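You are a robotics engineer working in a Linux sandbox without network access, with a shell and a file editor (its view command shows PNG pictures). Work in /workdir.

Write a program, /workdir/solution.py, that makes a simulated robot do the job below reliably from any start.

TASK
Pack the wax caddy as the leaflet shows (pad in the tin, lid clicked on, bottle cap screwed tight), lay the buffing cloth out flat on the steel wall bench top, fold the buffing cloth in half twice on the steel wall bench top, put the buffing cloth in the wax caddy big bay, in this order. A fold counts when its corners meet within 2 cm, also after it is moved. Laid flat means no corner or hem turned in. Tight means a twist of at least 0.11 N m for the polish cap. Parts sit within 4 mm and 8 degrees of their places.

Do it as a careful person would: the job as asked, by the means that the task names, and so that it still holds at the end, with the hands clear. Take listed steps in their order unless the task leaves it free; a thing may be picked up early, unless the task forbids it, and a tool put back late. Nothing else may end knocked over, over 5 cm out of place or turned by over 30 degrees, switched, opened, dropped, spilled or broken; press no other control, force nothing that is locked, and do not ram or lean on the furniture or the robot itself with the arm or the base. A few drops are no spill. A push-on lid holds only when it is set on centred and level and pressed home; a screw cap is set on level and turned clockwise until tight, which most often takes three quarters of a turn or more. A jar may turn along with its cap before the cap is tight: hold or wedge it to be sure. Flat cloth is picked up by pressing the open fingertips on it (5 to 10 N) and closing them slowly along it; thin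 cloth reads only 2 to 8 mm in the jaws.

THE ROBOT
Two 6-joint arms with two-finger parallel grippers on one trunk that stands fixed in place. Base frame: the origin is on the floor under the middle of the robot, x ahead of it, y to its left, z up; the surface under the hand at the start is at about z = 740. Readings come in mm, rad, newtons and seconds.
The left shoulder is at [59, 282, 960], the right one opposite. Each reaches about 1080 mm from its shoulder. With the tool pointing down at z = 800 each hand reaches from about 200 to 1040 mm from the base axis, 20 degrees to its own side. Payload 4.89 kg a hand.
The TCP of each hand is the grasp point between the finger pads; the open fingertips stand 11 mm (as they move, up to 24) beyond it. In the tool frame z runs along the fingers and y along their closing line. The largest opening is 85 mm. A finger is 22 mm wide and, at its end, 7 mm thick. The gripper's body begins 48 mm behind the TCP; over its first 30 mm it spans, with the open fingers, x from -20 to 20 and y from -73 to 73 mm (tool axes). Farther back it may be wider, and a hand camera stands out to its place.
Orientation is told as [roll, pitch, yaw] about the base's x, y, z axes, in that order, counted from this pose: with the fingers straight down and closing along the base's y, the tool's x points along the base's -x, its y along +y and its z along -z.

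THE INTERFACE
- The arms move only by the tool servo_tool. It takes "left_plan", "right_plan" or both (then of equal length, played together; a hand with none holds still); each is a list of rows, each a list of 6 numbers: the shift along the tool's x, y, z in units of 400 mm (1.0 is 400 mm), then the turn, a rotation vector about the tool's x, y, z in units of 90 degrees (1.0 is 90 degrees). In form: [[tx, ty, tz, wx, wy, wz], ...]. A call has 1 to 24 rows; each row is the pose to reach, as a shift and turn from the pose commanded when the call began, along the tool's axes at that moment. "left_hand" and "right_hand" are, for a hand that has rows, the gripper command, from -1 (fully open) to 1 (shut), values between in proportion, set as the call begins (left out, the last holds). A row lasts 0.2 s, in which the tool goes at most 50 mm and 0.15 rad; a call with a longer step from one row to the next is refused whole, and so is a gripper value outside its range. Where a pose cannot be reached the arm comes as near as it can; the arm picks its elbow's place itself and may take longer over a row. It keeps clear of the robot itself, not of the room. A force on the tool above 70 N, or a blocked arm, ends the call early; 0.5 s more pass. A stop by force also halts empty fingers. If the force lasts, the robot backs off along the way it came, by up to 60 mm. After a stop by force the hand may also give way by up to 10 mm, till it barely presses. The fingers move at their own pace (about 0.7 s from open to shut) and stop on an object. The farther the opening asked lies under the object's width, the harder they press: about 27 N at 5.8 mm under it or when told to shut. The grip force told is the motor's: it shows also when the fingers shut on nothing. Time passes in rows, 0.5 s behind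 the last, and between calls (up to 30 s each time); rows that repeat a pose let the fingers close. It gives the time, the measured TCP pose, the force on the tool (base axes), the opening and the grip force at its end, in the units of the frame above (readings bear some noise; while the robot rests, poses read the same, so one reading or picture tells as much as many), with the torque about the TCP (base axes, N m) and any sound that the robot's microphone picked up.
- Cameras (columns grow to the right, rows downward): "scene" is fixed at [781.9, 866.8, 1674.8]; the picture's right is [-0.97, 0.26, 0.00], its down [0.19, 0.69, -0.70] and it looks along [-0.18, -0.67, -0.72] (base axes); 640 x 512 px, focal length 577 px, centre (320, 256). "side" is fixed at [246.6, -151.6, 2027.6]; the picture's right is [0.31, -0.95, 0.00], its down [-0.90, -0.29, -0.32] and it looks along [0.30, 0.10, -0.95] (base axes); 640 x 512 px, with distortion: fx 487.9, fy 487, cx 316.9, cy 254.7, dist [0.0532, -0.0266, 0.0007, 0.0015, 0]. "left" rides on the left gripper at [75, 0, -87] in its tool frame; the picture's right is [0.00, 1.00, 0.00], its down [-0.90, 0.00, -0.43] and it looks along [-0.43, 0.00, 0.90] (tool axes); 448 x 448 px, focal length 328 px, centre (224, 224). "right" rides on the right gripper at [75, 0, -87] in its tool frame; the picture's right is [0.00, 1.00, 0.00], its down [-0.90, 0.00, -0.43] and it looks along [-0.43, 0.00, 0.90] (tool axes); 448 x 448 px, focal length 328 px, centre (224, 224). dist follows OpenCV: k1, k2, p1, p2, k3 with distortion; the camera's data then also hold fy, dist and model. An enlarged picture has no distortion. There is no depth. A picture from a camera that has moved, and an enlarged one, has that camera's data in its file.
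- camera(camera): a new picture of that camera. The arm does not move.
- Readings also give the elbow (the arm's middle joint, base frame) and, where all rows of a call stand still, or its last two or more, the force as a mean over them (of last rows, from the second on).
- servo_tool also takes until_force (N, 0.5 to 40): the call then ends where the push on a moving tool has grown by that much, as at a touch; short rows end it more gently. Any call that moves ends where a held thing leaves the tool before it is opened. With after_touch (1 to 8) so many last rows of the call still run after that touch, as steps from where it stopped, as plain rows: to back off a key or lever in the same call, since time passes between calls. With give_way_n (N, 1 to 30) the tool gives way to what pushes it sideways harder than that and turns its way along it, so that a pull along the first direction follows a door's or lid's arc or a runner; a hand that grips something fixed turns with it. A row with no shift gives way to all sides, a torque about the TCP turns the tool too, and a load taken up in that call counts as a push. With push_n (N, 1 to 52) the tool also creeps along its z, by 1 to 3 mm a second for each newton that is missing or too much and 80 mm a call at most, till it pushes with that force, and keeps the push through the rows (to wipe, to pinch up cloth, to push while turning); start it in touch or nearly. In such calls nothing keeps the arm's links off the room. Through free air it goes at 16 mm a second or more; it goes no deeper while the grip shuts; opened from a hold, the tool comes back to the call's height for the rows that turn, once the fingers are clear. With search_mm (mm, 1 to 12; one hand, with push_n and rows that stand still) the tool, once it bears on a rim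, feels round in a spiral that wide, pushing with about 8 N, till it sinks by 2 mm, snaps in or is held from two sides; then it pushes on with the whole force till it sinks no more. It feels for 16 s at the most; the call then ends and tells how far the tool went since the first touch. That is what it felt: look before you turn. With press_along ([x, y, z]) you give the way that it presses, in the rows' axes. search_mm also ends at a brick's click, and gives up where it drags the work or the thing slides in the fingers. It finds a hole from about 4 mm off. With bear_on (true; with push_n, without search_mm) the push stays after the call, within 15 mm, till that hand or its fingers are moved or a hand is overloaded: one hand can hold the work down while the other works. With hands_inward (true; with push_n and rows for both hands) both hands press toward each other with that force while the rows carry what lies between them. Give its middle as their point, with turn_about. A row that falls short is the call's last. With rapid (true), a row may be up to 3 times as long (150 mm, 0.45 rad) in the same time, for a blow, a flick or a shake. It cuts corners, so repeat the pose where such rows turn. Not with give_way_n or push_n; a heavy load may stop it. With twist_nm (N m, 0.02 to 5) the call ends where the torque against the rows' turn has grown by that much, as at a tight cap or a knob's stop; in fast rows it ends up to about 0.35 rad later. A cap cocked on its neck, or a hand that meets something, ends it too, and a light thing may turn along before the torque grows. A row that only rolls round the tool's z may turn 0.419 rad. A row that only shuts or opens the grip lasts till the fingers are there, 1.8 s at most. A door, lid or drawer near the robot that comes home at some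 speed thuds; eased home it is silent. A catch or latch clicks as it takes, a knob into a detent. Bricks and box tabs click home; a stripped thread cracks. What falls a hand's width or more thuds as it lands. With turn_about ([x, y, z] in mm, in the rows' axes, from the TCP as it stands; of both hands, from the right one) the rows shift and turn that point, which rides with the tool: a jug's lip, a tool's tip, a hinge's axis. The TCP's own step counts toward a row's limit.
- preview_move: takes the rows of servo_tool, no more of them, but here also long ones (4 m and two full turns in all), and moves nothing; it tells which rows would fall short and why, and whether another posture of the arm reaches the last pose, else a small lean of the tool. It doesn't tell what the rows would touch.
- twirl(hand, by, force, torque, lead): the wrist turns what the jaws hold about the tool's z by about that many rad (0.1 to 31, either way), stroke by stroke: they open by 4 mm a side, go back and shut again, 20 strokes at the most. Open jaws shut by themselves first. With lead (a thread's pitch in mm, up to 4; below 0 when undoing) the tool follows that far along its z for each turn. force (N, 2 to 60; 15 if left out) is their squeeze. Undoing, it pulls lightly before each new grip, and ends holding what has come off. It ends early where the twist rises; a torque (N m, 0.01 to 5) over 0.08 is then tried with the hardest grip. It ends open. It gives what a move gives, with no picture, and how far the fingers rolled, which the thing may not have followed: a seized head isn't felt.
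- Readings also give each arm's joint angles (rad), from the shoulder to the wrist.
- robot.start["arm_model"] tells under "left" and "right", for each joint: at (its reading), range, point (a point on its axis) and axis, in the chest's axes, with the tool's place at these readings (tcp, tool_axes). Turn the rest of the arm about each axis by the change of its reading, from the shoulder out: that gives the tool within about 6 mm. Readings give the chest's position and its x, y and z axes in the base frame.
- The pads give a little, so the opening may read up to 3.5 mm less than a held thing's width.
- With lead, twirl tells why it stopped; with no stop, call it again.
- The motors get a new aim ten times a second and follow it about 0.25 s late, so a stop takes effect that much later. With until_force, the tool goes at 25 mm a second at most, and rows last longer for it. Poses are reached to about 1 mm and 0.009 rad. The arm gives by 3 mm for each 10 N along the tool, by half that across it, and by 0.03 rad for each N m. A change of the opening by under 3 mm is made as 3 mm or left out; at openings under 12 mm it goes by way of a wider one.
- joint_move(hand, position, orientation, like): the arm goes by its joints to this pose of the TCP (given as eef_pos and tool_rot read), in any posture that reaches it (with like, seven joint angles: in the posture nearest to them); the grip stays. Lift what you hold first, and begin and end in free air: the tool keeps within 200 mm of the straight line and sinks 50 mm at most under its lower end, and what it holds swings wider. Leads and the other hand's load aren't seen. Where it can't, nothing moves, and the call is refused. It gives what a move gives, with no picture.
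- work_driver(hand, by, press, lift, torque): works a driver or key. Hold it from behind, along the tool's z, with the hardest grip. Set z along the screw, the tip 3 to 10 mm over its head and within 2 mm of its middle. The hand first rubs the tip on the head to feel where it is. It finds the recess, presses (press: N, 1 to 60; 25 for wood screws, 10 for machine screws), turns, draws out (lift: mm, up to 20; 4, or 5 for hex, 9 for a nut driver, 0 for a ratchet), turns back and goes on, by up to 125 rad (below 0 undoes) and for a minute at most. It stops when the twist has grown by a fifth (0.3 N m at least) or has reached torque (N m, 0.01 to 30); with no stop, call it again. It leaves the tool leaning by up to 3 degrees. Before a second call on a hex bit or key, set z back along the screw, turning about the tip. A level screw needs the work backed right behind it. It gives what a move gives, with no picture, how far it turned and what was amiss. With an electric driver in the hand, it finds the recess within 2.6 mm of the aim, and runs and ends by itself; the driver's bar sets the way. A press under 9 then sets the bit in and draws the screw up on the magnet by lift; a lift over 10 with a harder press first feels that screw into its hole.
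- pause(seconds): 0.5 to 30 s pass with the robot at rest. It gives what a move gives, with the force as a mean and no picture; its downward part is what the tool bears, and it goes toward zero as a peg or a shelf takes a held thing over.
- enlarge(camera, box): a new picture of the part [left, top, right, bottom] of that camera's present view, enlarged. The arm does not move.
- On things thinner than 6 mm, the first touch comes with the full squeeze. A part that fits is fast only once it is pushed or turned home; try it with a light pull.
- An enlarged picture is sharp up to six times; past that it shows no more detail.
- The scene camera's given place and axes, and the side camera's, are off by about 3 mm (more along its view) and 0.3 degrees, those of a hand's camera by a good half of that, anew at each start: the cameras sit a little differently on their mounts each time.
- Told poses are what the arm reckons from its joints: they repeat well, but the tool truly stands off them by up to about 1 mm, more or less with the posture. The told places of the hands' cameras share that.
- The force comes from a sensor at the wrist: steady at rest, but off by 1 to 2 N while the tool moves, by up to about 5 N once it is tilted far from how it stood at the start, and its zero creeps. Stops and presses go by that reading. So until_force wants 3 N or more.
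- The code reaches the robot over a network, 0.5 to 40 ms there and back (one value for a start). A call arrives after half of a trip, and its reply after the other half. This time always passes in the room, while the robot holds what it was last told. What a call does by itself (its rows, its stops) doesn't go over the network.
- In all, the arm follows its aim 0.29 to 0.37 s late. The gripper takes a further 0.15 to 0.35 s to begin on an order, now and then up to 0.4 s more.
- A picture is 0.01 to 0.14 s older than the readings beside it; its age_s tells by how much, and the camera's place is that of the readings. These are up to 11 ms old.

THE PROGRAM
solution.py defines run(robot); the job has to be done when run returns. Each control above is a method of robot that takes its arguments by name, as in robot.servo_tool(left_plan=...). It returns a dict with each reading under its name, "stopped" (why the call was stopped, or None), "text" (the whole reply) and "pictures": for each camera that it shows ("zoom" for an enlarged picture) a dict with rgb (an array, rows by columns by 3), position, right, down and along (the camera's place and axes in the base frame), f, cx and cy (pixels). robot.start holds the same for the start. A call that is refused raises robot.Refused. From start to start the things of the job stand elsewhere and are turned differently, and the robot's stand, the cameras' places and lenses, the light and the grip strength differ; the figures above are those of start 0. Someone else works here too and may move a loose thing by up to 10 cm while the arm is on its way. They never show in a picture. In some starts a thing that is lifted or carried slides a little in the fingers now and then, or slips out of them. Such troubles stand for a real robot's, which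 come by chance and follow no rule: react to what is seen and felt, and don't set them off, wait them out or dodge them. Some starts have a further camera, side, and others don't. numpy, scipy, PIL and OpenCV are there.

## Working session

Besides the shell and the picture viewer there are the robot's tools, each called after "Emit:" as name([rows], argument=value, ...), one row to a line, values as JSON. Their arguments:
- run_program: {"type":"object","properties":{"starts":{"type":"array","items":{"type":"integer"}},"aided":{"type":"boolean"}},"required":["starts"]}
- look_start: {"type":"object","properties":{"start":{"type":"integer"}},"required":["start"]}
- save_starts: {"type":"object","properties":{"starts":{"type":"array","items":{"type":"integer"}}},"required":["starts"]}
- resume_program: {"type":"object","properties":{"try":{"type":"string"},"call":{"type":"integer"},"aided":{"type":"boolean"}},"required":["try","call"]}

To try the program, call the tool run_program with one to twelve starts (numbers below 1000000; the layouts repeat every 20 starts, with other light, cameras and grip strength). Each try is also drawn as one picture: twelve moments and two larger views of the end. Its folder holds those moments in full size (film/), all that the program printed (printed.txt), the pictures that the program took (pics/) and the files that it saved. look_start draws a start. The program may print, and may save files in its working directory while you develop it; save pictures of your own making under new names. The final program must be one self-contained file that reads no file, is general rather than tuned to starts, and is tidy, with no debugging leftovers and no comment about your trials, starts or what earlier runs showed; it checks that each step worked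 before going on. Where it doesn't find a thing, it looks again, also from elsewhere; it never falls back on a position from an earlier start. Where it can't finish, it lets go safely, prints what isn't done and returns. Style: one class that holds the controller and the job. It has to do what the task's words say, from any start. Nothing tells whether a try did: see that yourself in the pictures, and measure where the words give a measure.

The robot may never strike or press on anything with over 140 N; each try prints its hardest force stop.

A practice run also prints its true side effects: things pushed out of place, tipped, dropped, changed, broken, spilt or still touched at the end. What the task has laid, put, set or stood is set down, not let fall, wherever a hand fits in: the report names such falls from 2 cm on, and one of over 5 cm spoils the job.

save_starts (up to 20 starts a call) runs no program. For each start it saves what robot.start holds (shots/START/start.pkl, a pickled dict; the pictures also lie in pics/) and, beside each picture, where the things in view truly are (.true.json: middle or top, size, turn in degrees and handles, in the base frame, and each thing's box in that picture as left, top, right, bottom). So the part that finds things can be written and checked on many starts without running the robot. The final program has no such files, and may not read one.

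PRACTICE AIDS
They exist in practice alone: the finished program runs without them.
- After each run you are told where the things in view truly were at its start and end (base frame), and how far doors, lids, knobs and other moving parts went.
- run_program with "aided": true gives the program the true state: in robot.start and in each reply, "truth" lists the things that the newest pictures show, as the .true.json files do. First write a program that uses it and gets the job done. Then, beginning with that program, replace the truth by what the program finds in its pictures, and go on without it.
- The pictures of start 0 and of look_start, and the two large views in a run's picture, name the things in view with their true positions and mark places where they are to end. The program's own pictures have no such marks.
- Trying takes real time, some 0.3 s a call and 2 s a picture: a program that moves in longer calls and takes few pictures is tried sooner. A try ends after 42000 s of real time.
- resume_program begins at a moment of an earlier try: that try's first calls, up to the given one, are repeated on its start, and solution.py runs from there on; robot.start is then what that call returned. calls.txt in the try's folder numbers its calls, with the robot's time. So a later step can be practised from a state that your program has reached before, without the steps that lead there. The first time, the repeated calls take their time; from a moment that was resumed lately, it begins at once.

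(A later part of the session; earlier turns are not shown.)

View /workdir/m1.png

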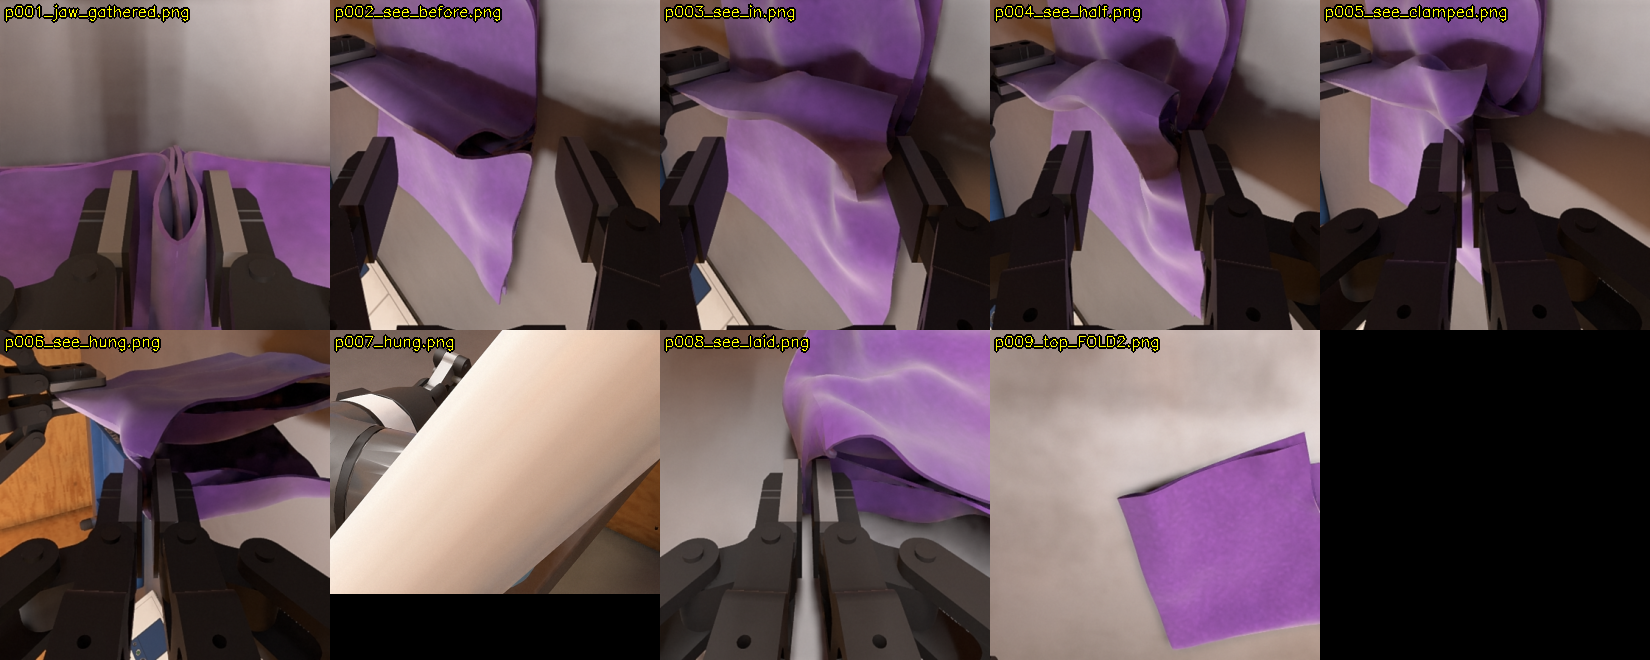

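```bash
cd /workdir && ls && wc -l src/* && cat src/00_head.py src/10_motion.py
```

```text
__pycache__
cv1.py
exp.py
exps
lay.py
lg.py
lr.py
m1.png
m2.png
m3.png
mk.sh
mock.py
mock2.py
montage.py
off.py
pics
runs
shots
show_truth.py
solution.py
src
start0
t_corner.py
t_fit.py
t_fit2.py
t_flat.py
t_survey.py
tools.py
v
variants.txt
vg.py
vs.py
   57 src/00_head.py
  162 src/10_motion.py
   75 src/20_camera.py
  157 src/30_scene.py
  285 src/40_pack.py
  108 src/50_outline.py
  300 src/60_cloth.py
   58 src/dev.py
 1202 total
from collections import namedtuple

import cv2
import numpy as np
from scipy import ndimage
from scipy.optimize import least_squares
from scipy.spatial.transform import Rotation

HANDS = ("left", "right")
OTHER = {"left": "right", "right": "left"}
SIDE = {"left": 1, "right": -1}
ARM_BASE = {"left": np.array([60.0, 420.0]), "right": np.array([60.0, -420.0])}
PARKED = {"left": (400.0, 540.0), "right": (400.0, -390.0)}
REACH = 800.0
DOWN = np.diag([-1.0, 1.0, -1.0])
LENS = np.array([75.0, 0.0, -87.0])
TABLE = 740.0
QUARTER = np.pi / 2

# bite: how high over its foot the fingertips take a part. well, mouth, seat: where it goes,
# the height at which its foot enters and the height at which it rests. yaw: of the hand there.
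Part = namedtuple("Part", "width height bite well mouth seat yaw")
PARTS = {
    "tin": Part(56, 38, 21, "big well", 760, 744, 0.8),
    "pad": Part(44, 16, 6.5, "big well", 782, 778, 0.8),
    "lid": Part(58, 24, 8, "big well", 782, 775.5, 0.8),
    "bottle": Part(38, 89, 40, "middle well", 760, 744, -QUARTER),
    "cap": Part(25, 17, 4, "middle well", 833, 827, 2.55),
    "brush": Part(27, 76, 32, "small well", 760, 744, -QUARTER),
}
# What a thing shows from above: a circle's radius, the colour in it, and its depth under the top.
CIRCLES = {
    "tin": (26, "yellow", 0), "pad": (21.7, "orange", 0), "filled tin": (26, "orange", 0), "lid": (28.5, "dark", 0),
    "bottle": (18.6, "white", 19), "cap": (12.3, "green", 0), "brush": (12.7, "dark", 6),
    "big well": (29, "bluish", 0), "middle well": (20.2, "bluish", 0), "small well": (14.2, "bluish", 0),
}
# Places in the caddy, from its middle, along its long side and to the left of that.
CADDY = {"big well": (110, 67), "middle well": (110, -10.5), "small well": (110, -75), "bay": (-39, 0)}

CLOTH = 297.0
DIAGONALS = np.array([[1, 1], [-1, 1], [-1, -1], [1, -1]]) / np.sqrt(2)
Corner = namedtuple("Corner", "xy inward index doubt")
PINCH = 36.0
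# A fold is made by lifting the cloth at both ends of the crease. sides: the sides of the outline (left, near,
# right, far) that the left and the right hand take, insets: how far in, yaws: of the hands to the crease,
# turn: the crease's angle to the y axis, forward: the way in which the cloth is laid, lean: of the hands then,
# size and leeway: of the outline that it must give.
Fold = namedtuple("Fold", "layers sides insets yaws turn forward lean size leeway")
FOLDS = (
    Fold(1, (3, 1), (12, 12), (QUARTER, QUARTER), -QUARTER, np.array([0.0, -1.0]), 0.4, (302, 151), 7),
    Fold(2, (0, 2), (16, 8), (-QUARTER, QUARTER), 0.0, np.array([-1.0, 0.0]), 0.8, (154, 155), 13),
)


class Unfinished(Exception):
    """A step could not be done."""


class WaxKitJob:
    """Controller and job. A pose is [x, y, z, roll, pitch, yaw] in the base frame (mm, rad)."""

    def __init__(self, robot):
        self.robot = robot
        self.state = dict(robot.start)
        self.loose = {}
        self.packed = []
        self.caddy = {}
        self.leaflet = None
        self.cloth = None
        self.work = None
        self.lens_error = {hand: np.zeros(2) for hand in HANDS}

    # ------------------------------------------------------------------ readings

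    def note(self, reply):
        self.state.update(reply)
        return reply

    def pose(self, hand):
        """The measured pose, its yaw counted within the range of the last joint."""
        roll, pitch, yaw = self.state[hand + "_tool_rot"]
        heading = -SIDE[hand] * self.state[hand + "_joint angles"][0]
        return np.array([*self.state[hand + "_eef_pos"], roll, pitch, heading + self.wrap(yaw - heading)])

    def force(self, hand):
        return np.array(self.state[hand + "_contact_force"])

    def opening(self, hand):
        return self.state[hand + "_opening"]

    # ------------------------------------------------------------------ geometry

    @staticmethod
    def wrap(angle, period=2 * np.pi):
        return (angle + period / 2) % period - period / 2

    @staticmethod
    def unit(vector):
        return np.asarray(vector, float) / max(np.linalg.norm(vector), 1e-9)

    @staticmethod
    def turned(vectors, angle):
        return np.asarray(vectors, float) @ [[np.cos(angle), np.sin(angle)], [-np.sin(angle), np.cos(angle)]]

    @staticmethod
    def bearing(vector):
        return np.arctan2(vector[1], vector[0])

    @staticmethod
    def axes(pose):
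        return Rotation.from_euler("xyz", pose[3:]).as_matrix() @ DOWN

    @staticmethod
    def at(xy, z, yaw):
        return np.array([xy[0], xy[1], z, 0.0, 0.0, yaw])

    @staticmethod
    def tip(opening):
        """How far the fingertips stand beyond the TCP at this opening."""
        return 24.3 - 57.15 + np.sqrt(57.15 ** 2 - (opening / 2 - 6) ** 2)

    @staticmethod
    def heading(hand, xy):
        """The yaw at which the last joint is in the middle of its range when the hand is at xy."""
        ray = np.asarray(xy[:2]) - ARM_BASE[hand]
        return np.arctan2(ray[1], ray[0]) + SIDE[hand] * np.arcsin(min(1.0, 134 / np.linalg.norm(ray)))

    @staticmethod
    def stretch(hand, xy):
        return np.linalg.norm(np.asarray(xy[:2]) - ARM_BASE[hand])

    # -------------------------------------------------------------------- motion

    def play(self, tracks, grips=None, **options):
        """Runs equally long lists of poses, one for each hand that moves."""
        for hand, width in (grips or {}).items():
            options[hand + "_hand"] = float(np.clip(1 - width / 42.5, -1, 1))
        done, total = 0, len(next(iter(tracks.values())))
        while True:
            starts = {hand: self.pose(hand) for hand in tracks}
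            count = min(24, total - done)
            while count > 1 and any(abs(t[done + count - 1][5] - starts[h][5]) > 3.0 for h, t in tracks.items()):
                count -= 1
            for hand, track in tracks.items():
                back = self.axes(starts[hand]).T
                options[hand + "_plan"] = [
                    [*map(float, back @ (pose[:3] - starts[hand][:3]) / 400),
                     *map(float, Rotation.from_matrix(back @ self.axes(pose)).as_rotvec() / QUARTER)]
                    for pose in track[done:done + count]]
            reply = self.note(self.robot.servo_tool(**options))
            done += count
            if done == total or reply["stopped"]:
                return reply
            tracks = self.bridged(tracks, done, options.get("rapid", False))
            total = len(next(iter(tracks.values())))

    def bridged(self, tracks, done, rapid):
        """The tracks with rows added where a hand lags too far behind its next row."""
        rows = self.between({h: self.pose(h) for h in tracks}, {h: t[done] for h, t in tracks.items()},
                            140 if rapid else 48, 0.42 if rapid else 0.14)
        return {hand: track[:done] + rows[hand] + track[done + 1:] for hand, track in tracks.items()}

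    @staticmethod
    def between(starts, ends, step, turn):
        count = max(max(np.linalg.norm((ends[h] - starts[h])[:3]) / step,
                        np.linalg.norm((ends[h] - starts[h])[3:]) / turn) for h in starts)
        count = max(1, int(np.ceil(count)))
        return {h: list(np.linspace(starts[h], ends[h], count + 1)[1:]) for h in starts}

    def follow(self, paths, step=45.0, turn=0.14, hold=0, grips=None, **options):
        """Moves one or both hands through their waypoints in straight lines."""
        tracks = {hand: [] for hand in paths}
        last = {hand: self.pose(hand) for hand in paths}
        for index in range(max(map(len, paths.values()))):
            ends = {hand: np.array(path[min(index, len(path) - 1)], float) for hand, path in paths.items()}
            for hand, rows in self.between(last, ends, step, turn).items():
                tracks[hand] += rows
            last = ends
        return self.play({h: t + [t[-1]] * hold for h, t in tracks.items()}, grips, **options)

    def move(self, hand, *poses, grip=None, **options):
        return self.follow({hand: poses}, grips=None if grip is None else {hand: grip}, **options)

    def fly(self, paths, grips=None):
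        """A brisk move of empty hands through free air."""
        return self.follow(paths, step=90.0, turn=0.36, hold=1, grips=grips, rapid=True)

    def stand(self, grips, rows=1, **options):
        """Sets the grip of hands that stand still."""
        return self.play({hand: [self.pose(hand)] * rows for hand in grips}, grips, **options)

    def raised(self, hand, z):
        pose = self.pose(hand)
        pose[2] = max(pose[2], z)
        return pose

    def detour(self, hand, goal, z):
        """Waypoints up to height z, round the leaflet and on to the goal."""
        start = self.raised(hand, z)
        over = np.array([*goal[:2], max(z, goal[2]), *goal[3:]])
        way = [start, over, goal]
        if self.leaflet is not None and abs(start[1] - goal[1]) > 30:
            front, (right, left) = self.leaflet[:, 0].min() - 75, self.leaflet[:, 1]
            if min(start[1], goal[1]) < left + 100 and max(start[1], goal[1]) > right - 100:
                way[1:1] = [np.array([min(pose[0], front), *pose[1:]]) for pose in (start, over)]
        kept = [self.pose(hand)]
        for pose in way[:-1]:
            if min(np.abs(pose - other).max() for other in (kept[-1], goal)) > 3:
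                kept.append(pose)
        return kept[1:] + [goal]

    def travel(self, hand, goal, grip=None):
        """Takes an empty hand over everything that stands on the bench."""
        self.fly({hand: self.detour(hand, goal, 890)}, None if grip is None else {hand: grip})

    def park(self, hand):
        goal = self.at(PARKED[hand], 1040, 0.0)
        if np.linalg.norm((self.pose(hand) - goal)[:3]) > 20:
            self.travel(hand, goal)
```

```bash
cd /workdir && cat src/50_outline.py src/60_cloth.py
```

```text
    # ----------------------------------------------------------- seeing the cloth

    def trace(self, views, middle, half):
        """The cloth's outline, anticlockwise in steps of 1 mm, and its height, from the shift between views."""
        points = self.grid(middle - half, middle + half, 1.0)
        tints = np.array([self.tint(cv2.GaussianBlur(self.sample(pic, points, TABLE + 1), (0, 0), 0.8), "purple")
                          for pic in views])
        merged = self.mean_seen(tints)
        cells = self.outline(merged > 0.5).astype(float)
        if len(cells) < 200:
            raise Unfinished("the cloth was lost from view")
        if cv2.contourArea(cells.astype(np.float32), True) < 0:
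            cells = cells[::-1]
        cells = ndimage.gaussian_filter1d(cells, 1.2, axis=0, mode="wrap")
        run = np.cumsum(np.linalg.norm(cells - np.roll(cells, 1, 0), axis=1))
        cells = np.stack([np.interp(np.arange(run[-1]), run, column, period=run[-1]) for column in cells.T], -1)
        outward = self.turned(np.roll(cells, -3, 0) - np.roll(cells, 3, 0), -QUARTER)
        outward /= np.linalg.norm(outward, axis=1, keepdims=True) + 1e-6
        cells += 0.5 * outward
        shifts, slants = [], []
        for pic, tint in zip(views, tints):
            mask = np.zeros(merged.shape, np.uint8)
            cv2.fillPoly(mask, [self.outline(np.where(np.isnan(tint), merged, tint) > 0.5)[:, ::-1].copy()], 1)
            depth = cv2.distanceTransform(mask, cv2.DIST_L2, 5) - cv2.distanceTransform(1 - mask, cv2.DIST_L2, 5)
            shifts.append(ndimage.map_coordinates(cv2.GaussianBlur(depth, (0, 0), 1), cells.T, order=1))
            slants.append(((points[0, 0] + cells - pic["position"][:2]) * outward).sum(1) / (pic["position"][2] - TABLE))
        slants = np.array(slants) - np.mean(slants, 0)
        heights = (np.array(shifts) * slants).sum(0) / ((slants ** 2).sum(0) + 1e-6)
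        return points[0, 0] + cells, heights - np.clip(np.percentile(heights, 15), -3, 2)

    def corners(self, border, heights):
        """The points of the outline; doubt is small where it is square, sharp and low, as a free corner is."""
        count = len(border)
        ahead, behind = np.roll(border, -14, 0) - border, border - np.roll(border, 14, 0)
        bend = self.wrap(self.bearing(ahead.T) - self.bearing(behind.T))
        found = []
        for index in np.nonzero((bend == ndimage.maximum_filter1d(bend, 41, mode="wrap")) & (bend > 0.5))[0]:
            legs = [border[(index + side * np.arange(5, 26)) % count] for side in (1, -1)]
            ways = [self.unit(leg[11:].mean(0) - leg[:10].mean(0)) for leg in legs]
            crooked = max(np.std(leg @ self.turned(way, QUARTER)) for leg, way in zip(legs, ways))
            angle = self.wrap(self.bearing(ways[1]) - self.bearing(ways[0]) - QUARTER)
            inward = self.turned(ways[0], (angle + QUARTER) / 2)
            near, far = (np.clip(heights[(index + np.arange(-span, span + 1)) % count], 0, 20).mean() for span in (12, 40))
            doubt = abs(angle) / 0.35 + near / 3 + far / 8 + crooked / 1.5
            found.append(Corner(border[index] - 1.5 * inward, inward, index, doubt))
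        return found

    def share(self):
        """How much of the cloth's area its outline holds."""
        return cv2.contourArea(self.cloth.astype(np.float32)) / CLOTH ** 2

    def lies_flat(self, corners):
        """Tells whether the outline is the whole square, with four free corners and no dent in a hem."""
        best = sorted(sorted(corners, key=lambda corner: corner.doubt)[:4], key=lambda corner: corner.index)
        if len(best) < 4 or max(corner.doubt for corner in best) > 3.2 or self.share() < 0.975:
            return False
        square = np.array([corner.xy for corner in best], np.float32)
        dent = max(cv2.pointPolygonTest(square, tuple(xy), True) for xy in self.cloth[::4])
        self.log("flat?", round(dent, 1), np.linalg.norm(square - np.roll(square, 1, 0), axis=1))  # dev
        return dent < 8 and np.linalg.norm(square - np.roll(square, 1, 0), axis=1).min() > CLOTH - 15

    def spot_cloth(self, hand, around, half):
        """Looks down on where the cloth should be, or searches the bench; gives the picture and its middle."""
        for _ in range(4):
            self.fly({hand: self.detour(hand, self.eye(around, 520), 900),
                      OTHER[hand]: self.detour(OTHER[hand], self.at(PARKED[OTHER[hand]], 1040, 0.0), 900)}, {hand: 85})
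            pic = self.picture(hand, [*around, TABLE], half)
            found = self.find_heap([pic])
            if not found:
                self.survey([])
            middle = (self.cloth.min(0) + self.cloth.max(0)) / 2
            if found and np.abs(self.cloth - around).max() < half - 15:
                return pic, middle
            around, half = middle, 310
        raise Unfinished("the cloth could not be seen as a whole")

    def view_cloth(self, around):
        """Traces the cloth from above and from four sides; gives the points of its outline."""
        pic, middle = self.spot_cloth("left", around, 310)
        views = [pic]
        for offset in ((-190, 0), (0, -190), (190, 0), (0, 190)):
            self.fly({"left": [self.eye(middle, 410, offset)]})
            views.append(self.picture("left", [*middle, TABLE], 250))
        self.cloth, heights = self.trace(views, middle, 270)
        return self.corners(self.cloth, heights)

    def gauge(self, hand, around, half):
        """Measures the flat or folded cloth: the middles of its left, near, right and far side, and its size.

        The two views are half a turn apart, so that the camera's own error cancels."""
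        middles, sizes = [], []
        for yaw in (QUARTER, -QUARTER):
            self.fly({hand: self.detour(hand, self.eye(around, 200 + 1.5 * half, yaw=yaw), 900),
                      OTHER[hand]: self.detour(OTHER[hand], self.at(PARKED[OTHER[hand]], 1040, 0.0), 900)}, {hand: 85})
            self.note(self.robot.pause(seconds=0.5))
            pic = self.picture(hand, [*around, TABLE], half)
            if not self.find_heap([pic]):
                return None, np.zeros(2)
            self.cloth = self.trace([pic], around, half)[0]
            angle = self.wrap(np.radians(cv2.minAreaRect(self.cloth.astype(np.float32))[2]), QUARTER)
            square = self.turned(self.cloth, -angle)
            tips = square[(square @ DIAGONALS.T).argmax(0)]
            halves = (tips + np.roll(tips, -1, 0)) / 2
            middles.append(self.cloth[np.linalg.norm(square - halves[:, None], axis=2).argmin(1)])
            sizes.append(np.ptp(square, axis=0))
        self.gauged(middles, sizes)  # dev
        return np.mean(middles, 0), np.mean(sizes, 0)

    # --------------------------------------------------------- handling the cloth

    def leaning(self, xy, z, yaw, forward=(0, 0), lean=0.0):
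        """The pose with the shut fingertips at xy and z and the hand leaning forward over them."""
        turn = Rotation.from_rotvec([-lean * forward[1], lean * forward[0], 0]) * Rotation.from_euler("z", yaw)
        roll, pitch, about = turn.as_euler("xyz")
        return np.array([*([*xy, z] + turn.apply([0, 0, self.tip(0)])), roll, pitch, yaw + self.wrap(about - yaw)])

    def abreast(self, way, width, deeper=0.0, **options):
        """Moves both hands, so far apart, through steps of (middle, z, turn of their line, yaws to it, lean).

        deeper: by how much the left hand holds the cloth deeper than the right one."""
        paths = {hand: [self.leaning(middle + self.turned([0, SIDE[hand] * width / 2], turn), z, turn + yaws[index], *lean)
                        for middle, z, turn, yaws, *lean in way] for index, hand in enumerate(HANDS)}
        for pose in paths["left"]:
            pose[:3] += deeper * self.axes(pose)[:, 2]
        return self.follow(paths, **options)

    @staticmethod
    def elbow_room(turn):
        """How near the hands may come to each other when their line is turned so far from the y axis."""
        return 135 + 70 * np.sin(turn) ** 2

    def awkward(self, hand, xy, yaw):
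        """By how much (mm) a hand on the bench there would overreach or crowd what stands near."""
        gap = np.maximum(*self.gaps(self.leaning(xy, TABLE, yaw), 40, self.obstacles("cloth"))).min()
        return (max(0, self.stretch(hand, xy) - REACH - 40) + max(0, 230 - xy[0]) + 3 * max(0, 5 - gap)
                + 200 * max(0, abs(yaw - self.heading(hand, xy)) - 2.8))

    def touch(self, spots, opening, push):
        """Presses the open fingertips on the cloth at {hand: (xy, yaw)}; False if a hand does not get there."""
        grips = dict.fromkeys(spots, opening)
        hover = {hand: self.at(xy, 830, yaw) for hand, (xy, yaw) in spots.items()}
        self.fly({hand: self.detour(hand, pose, 900) for hand, pose in hover.items()}, grips)
        if any(np.linalg.norm((self.pose(hand) - pose)[:3]) > 8 for hand, pose in hover.items()):
            self.say("blocked")  # dev
            return False
        self.follow({hand: [self.at(xy, TABLE + 4 + self.tip(opening), yaw)] for hand, (xy, yaw) in spots.items()},
                    step=25)
        self.stand(grips, rows=3, push_n=push)
        return True

    def lift_off(self, hands):
        self.follow({hand: [self.raised(hand, 830)] for hand in hands}, step=25)

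    def holds_cloth(self, hand):
        return 0.7 < self.opening(hand) < 20

    def pinch(self, spots, slack=None):
        """Pinches the cloth up at the spots, the hands first pushing it together by slack; False if one misses."""
        self.log("spots", {h: (xy.round(), round(float(np.degrees(y)))) for h, (xy, y) in spots.items()})  # dev
        if not self.touch(spots, PINCH, 7):
            return False
        if slack is not None:
            self.follow({hand: [self.pose(hand) - [*(SIDE[hand] * slack / 2), 0, 0, 0, 0]] for hand in HANDS},
                        step=6, push_n=7)
        self.stand(dict.fromkeys(spots, 0), rows=2, push_n=7)
        self.say("shut", spots)  # dev
        if all(map(self.holds_cloth, spots)):
            return True
        self.unpinch(spots)
        return False

    def unpinch(self, hands):
        """Opens the pressing fingertips, which smooths out what they gathered, and lifts them off."""
        self.stand(dict.fromkeys(hands, PINCH + 6), rows=3, push_n=5)
        self.lift_off(hands)

    # ---------------------------------------------------------------- laying flat

    def trail(self, hand, body):
        """Hangs the cloth from one hand and lays it down by drawing it over the bench; body: where it lay."""
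        start = self.pose(hand)

        def plan(forward):
            yaw = start[5] + self.wrap(self.bearing(-forward) - self.bearing(body))
            ends = self.work - 260 * forward, self.work + 230 * forward
            return 20 * abs(yaw - start[5]) + sum(self.awkward(hand, xy, yaw) for xy in ends), yaw, forward, *ends
        _, yaw, forward, first, last = min(map(plan, DIAGONALS), key=lambda option: option[0])
        self.move(hand, self.raised(hand, 860), *self.detour(hand, self.at(first, 1130, yaw), 1130),
                  self.at(first + 30 * forward, 1080, yaw), self.at(last - 60 * forward, 800, yaw),
                  self.at(last, 770, yaw), step=40)
        self.say("trailed %s" % forward, [hand])  # dev
        self.stand({hand: 46})
        self.lift_off([hand])
        return last + 30 * forward

    def hoist(self, corner, inset):
        """Shakes the cloth out by one point; gives where that comes to lie, or None."""
        xy = corner.xy + (inset + 6) * corner.inward
        yaw = self.wrap(self.bearing(corner.inward) - QUARTER, np.pi)
        hand = min(HANDS, key=lambda hand: self.stretch(hand, xy) + 10 * self.awkward(hand, xy, yaw))
        self.park(OTHER[hand])
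        return self.trail(hand, corner.inward) if self.pinch({hand: (xy, yaw)}) else None

    def hem_hold(self, left, right, inset):
        """How to take two corners as the ends of one hem: a cost, the spots, and the side (x) the cloth lies on."""
        across = left.xy - right.xy
        turn = self.wrap(self.bearing(across) - QUARTER)
        side = 1 if self.turned(across, -QUARTER) @ (left.inward + right.inward) > 0 else -1
        spots, cost = {}, 3 * max(0, abs(turn) - 1.3) + max(0, np.linalg.norm(across) - CLOTH - 8)
        for hand, corner in zip(HANDS, (left, right)):
            body, along = (self.turned(corner.inward, sense * SIDE[hand] * side * np.pi / 4) for sense in (1, -1))
            twist = self.wrap(self.bearing(side * body) - turn)
            spots[hand] = corner.xy + inset * along + 0.4 * inset * body, turn + twist
            cost += 0.6 * abs(twist) + self.awkward(hand, *spots[hand]) / 8
        crowding = self.elbow_room(turn) + 10 - np.linalg.norm(spots["left"][0] - spots["right"][0])
        return cost + max(0, crowding) / 6, spots, side

    def take_hem(self, spots):
        """Pinches a hem at both spots, lifts it and draws it taut; gives its width, or None if it is no hem."""
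        across = spots["left"][0] - spots["right"][0]
        turn = self.wrap(self.bearing(across) - QUARTER)
        excess = np.linalg.norm(across) - max(195, self.elbow_room(turn) + 5)
        if not self.pinch(spots, excess * self.unit(across) if excess > 5 else None):
            return None
        left, right = (self.pose(hand) for hand in HANDS)
        middle, twists = (left + right)[:2] / 2, np.array([left[5], right[5]]) - turn
        way = [(middle + (self.work - middle) * done, z, turn * (1 - done), twists * (1 - done))
               for done, z in ((0, 836), (0, 1036), (0.33, 1066), (0.67, 1066), (1, 1066))]
        self.abreast(way, max(self.elbow_room(turn), 0.95 * np.linalg.norm((left - right)[:2])), step=40)
        self.say("lifted")  # dev
        if self.pose("left")[2] < 800:
            self.unpinch(HANDS)
            return None
        if all(map(self.holds_cloth, HANDS)) and not self.state["stopped"]:
            self.abreast(way[-1:], 262, step=5, until_force=3)
            width = np.linalg.norm((self.pose("left") - self.pose("right"))[:2]) - 8
            self.say("taut %.0f" % (width + 8))  # dev
            if width < 248 and all(map(self.holds_cloth, HANDS)):
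                return width
        hand = "left" if self.holds_cloth("left") else "right"
        self.stand({OTHER[hand]: 40})
        self.park(OTHER[hand])
        self.trail(hand, self.work - self.pose(hand)[:2])
        return None

    def spread(self, width, side, turned_over):
        """Lays the hanging cloth down so that it trails behind the held hem on this side (x)."""
        self.abreast([(self.work + (side * x, 0), z, 0, (0, 0))
                      for x, z in ((190, 1066), (170, 1010), (-95, 790), (-195, 770), (-195, 741 + 14 * turned_over))],
                     width, step=35)
        if turned_over:
            self.stand(dict.fromkeys(HANDS, 40))
        else:
            self.stand(dict.fromkeys(HANDS, 40), rows=3, push_n=5)
            self.follow({hand: [self.pose(hand) + [0, SIDE[hand] * 23, 0, 0, 0, 0]] for hand in HANDS}, step=6, push_n=5)
        self.lift_off(HANDS)

    def haul(self, side):
        """Draws the cloth back by its trailing corners, which pulls out the wrinkles that the fingers left."""
        ways = {hand: np.array([side, SIDE[hand]]) for hand in HANDS}
        spots = {hand: (self.cloth[(self.cloth @ way).argmax()] - 20 * way, 0.0) for hand, way in ways.items()}
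        room = min(110, min(195 - side * (xy[0] - self.work[0]) for xy, _ in spots.values()))
        if room > 20 and self.touch(spots, 10, 5):
            self.follow({hand: [self.pose(hand) + [side * room, 3 * SIDE[hand], 0, 0, 0, 0]] for hand in HANDS},
                        step=12, push_n=5)
            self.lift_off(HANDS)

    def flatten(self):
        """Works the cloth by its free corners till it is seen to lie flat.

        Corners that still lie tucked under after the cloth was spread are freed by turning it over."""
        around, tried, trailing, last = self.cloth.mean(0), [], 0, None
        for _ in range(self.ROUNDS):
            corners = self.view_cloth(around)
            self.viewed(corners)  # dev
            if self.lies_flat(corners):
                return
            around = self.work
            if last == "spread" and self.share() > 0.85 and sum(corner.doubt < 4 for corner in corners) > 3:
                self.log("HAUL")  # dev
                self.haul(trailing)
                last = "hauled"
                continue
            corners = [corner._replace(doubt=corner.doubt + 2 * sum(np.linalg.norm(corner.xy - xy) < 30 for xy in tried))
                       for corner in corners]
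            inset = 30 + 5 * (len(tried) % 3)
            holds = [(left, right, *self.hem_hold(left, right, inset))
                     for left in corners for right in corners if left is not right]
            left, right, cost, spots, side = min(holds, key=lambda hold: hold[0].doubt + hold[1].doubt + hold[2])
            self.log("pair %.1f %.1f + %.1f" % (left.doubt, right.doubt, cost), left.xy, right.xy, side)  # dev
            if left.doubt + right.doubt + cost < 5 + 3 * (self.share() > 0.7):
                turn_over = last in ("spread", "hauled") and any(
                    trailing * (corner.xy - self.cloth.mean(0))[0] < 0 for corner in (left, right))
                self.log("FLIP" if turn_over else "SPREAD")  # dev
                width = self.take_hem(spots)
                if width:
                    tried, trailing, last = [], -side if turn_over else side, "turned over" if turn_over else "spread"
                    self.spread(width, trailing, turn_over)
                    continue
                tried.append(max(left, right, key=lambda corner: corner.doubt).xy)
            else:
                corner = min(corners, key=lambda corner: corner.doubt)
                self.log("HOIST", corner.xy, round(corner.doubt, 1))  # dev
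                laid = self.hoist(corner, inset)
                if laid is not None:
                    tried, last = [laid] * (1 + sum(np.linalg.norm(corner.xy - xy) < 30 for xy in tried)), None
                    continue
                tried.append(corner.xy)
            around = self.cloth.mean(0)
        raise Unfinished("the cloth could not be laid flat")

    # -------------------------------------------------------- folding and stowing

    def regrip(self, xy, yaw):
        """Raises the pinched crease to a ridge and takes that deeper with the left hand, so that both layers
        are held; gives how much deeper."""
        for rise in (28, 10, 10):
            self.follow({hand: [self.pose(hand) + [0, 0, rise, 0, 0, 0]] for hand in HANDS}, step=12)
            self.peek("raised")  # dev
            self.stand({"left": 50})
            self.move("left", self.at(xy, TABLE + 10 + self.tip(0), yaw), step=12)
            self.stand({"left": 0})
            self.peek("regripped")  # dev
            if self.opening("left") > 3.05:
                break
        return self.pose("right")[2] - self.pose("left")[2]

    def fold(self, fold, middles):
        """Lifts the cloth at the crease till both halves hang, and lays them down by drawing them forward."""
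        left, right = middles[list(fold.sides)]
        along = self.unit(left - right)
        turn = self.wrap(self.bearing(along) - QUARTER)
        ends = left - fold.insets[0] * along, right + fold.insets[1] * along
        spots = {hand: (xy, turn + yaw) for hand, xy, yaw in zip(HANDS, ends, fold.yaws)}
        if not self.pinch(spots):
            return False
        deeper = self.regrip(*spots["left"]) if fold.layers > 1 else 0.0
        hang, low = (CLOTH - PINCH) / 2, deeper * np.cos(fold.lean)
        last = self.work + (CLOTH / 4 - PINCH / 2) * fold.forward
        way = [(np.mean(ends, 0), TABLE + hang + 25, turn, fold.yaws)]
        way += [(last - back * fold.forward, TABLE + z, fold.turn, fold.yaws, fold.forward, lean * fold.lean)
                for back, z, lean in ((hang + 110, hang + 25, 0), (hang + 85, hang - 5, 0),
                                      (hang - 20, 0.4 * hang + low / 2, 0.7), (25, 25 + low, 1), (0, 10 + low, 1))]
        self.abreast(way[:2], np.linalg.norm(ends[0] - ends[1]) + 1, deeper, step=25); way = way[2:]; self.peek("hung")  # dev
        self.abreast(way, np.linalg.norm(ends[0] - ends[1]) + 1, deeper, step=25)
        self.say("folded"); self.peek("laid")  # dev
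        self.stand(dict.fromkeys(HANDS, 24))
        back_off = (deeper + 22) * np.array([*(np.sin(fold.lean) * fold.forward), np.cos(fold.lean), 0, 0, 0])
        self.follow({hand: [self.pose(hand) + back_off + [0, 0, up, 0, 0, 0] for up in (0, 60)] for hand in HANDS}, step=20)
        return True

    def fold_twice(self):
        """Folds the flat cloth; gives the middles of its sides, or None if a fold does not measure right."""
        middles, _ = self.gauge("left", self.cloth.mean(0), 210)
        for fold, hand, half in zip(FOLDS, HANDS, (210, 140)):
            for _ in range(3):
                if middles is None or self.fold(fold, middles):
                    break
                middles, _ = self.gauge("left", self.cloth.mean(0), 210)
            middles, size = self.gauge(hand, self.work, half)
            if np.abs(size - fold.size).max() > fold.leeway:
                return None
        return middles

    def stow(self, middles, heel):
        """Takes the folded cloth by the corner where all its layers join, the one nearest to heel, and draws it
        cornerwise over the caddy's rim into the bay; gives where that corner then is."""
        centre = middles.mean(0)
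        heel = min(middles + np.roll(middles, 1, 0) - centre, key=lambda xy: np.linalg.norm(xy - heel))
        ahead, forward = self.unit(heel - centre), DIAGONALS[3]
        start, end = heel - 34 * ahead, self.caddy["bay"] + 64 * forward
        if not self.pinch({"right": (start, self.bearing(-ahead))}):
            return heel
        turns = [start, end - np.clip((end - start) @ forward, 0, 330) * forward, end]
        tail, way = centre, [self.leaning(start, TABLE + 20, self.bearing(-ahead))]
        for first, second in zip(turns, turns[1:]):
            for xy in np.linspace(first, second, int(np.linalg.norm(second - first) / 20) + 2)[1:]:
                tail = xy + 70 * self.unit(tail - xy)
                z = np.interp(np.linalg.norm(xy - end), (0, 60, 260, 330), (760, 800, 800, 760))
                way.append(self.leaning(xy, z, self.bearing(tail - xy)))
        self.move("right", *way, self.leaning(end, 750, way[-1][5]), step=25)
        self.say("in bay", ["right"])  # dev
        heel = self.pose("right")[:2] + 34 * forward
        self.unpinch(["right"])
        return heel

    def fold_cloth(self):
        """Lays the cloth flat and folds it, anew if a fold goes wrong; gives the middles of its sides."""
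        self.work = np.array([min(760, self.leaflet[:, 0].min() - 45) - 195, max(self.caddy["bay"][1] + 380, 10)])
        for _ in range(self.REFOLDS):
            self.flatten()
            middles = self.fold_twice()
            if middles is not None:
                return middles
            self.log("REFOLD")  # dev
        raise Unfinished("the cloth's corners would not meet")

    def stow_cloth(self, middles):
        heel = middles.mean(0) + 100 * sum(fold.forward for fold in FOLDS)
        for _ in range(3):
            heel = self.stow(middles, heel)
            middles, size = self.gauge("right", self.spot_cloth("right", heel, 310)[1], 140)
            if middles is None or size.max() > 180:
                break
            if np.abs(self.cloth - self.caddy["bay"]).max() < 108:
                return
        raise Unfinished("the cloth does not lie folded in the bay")
```

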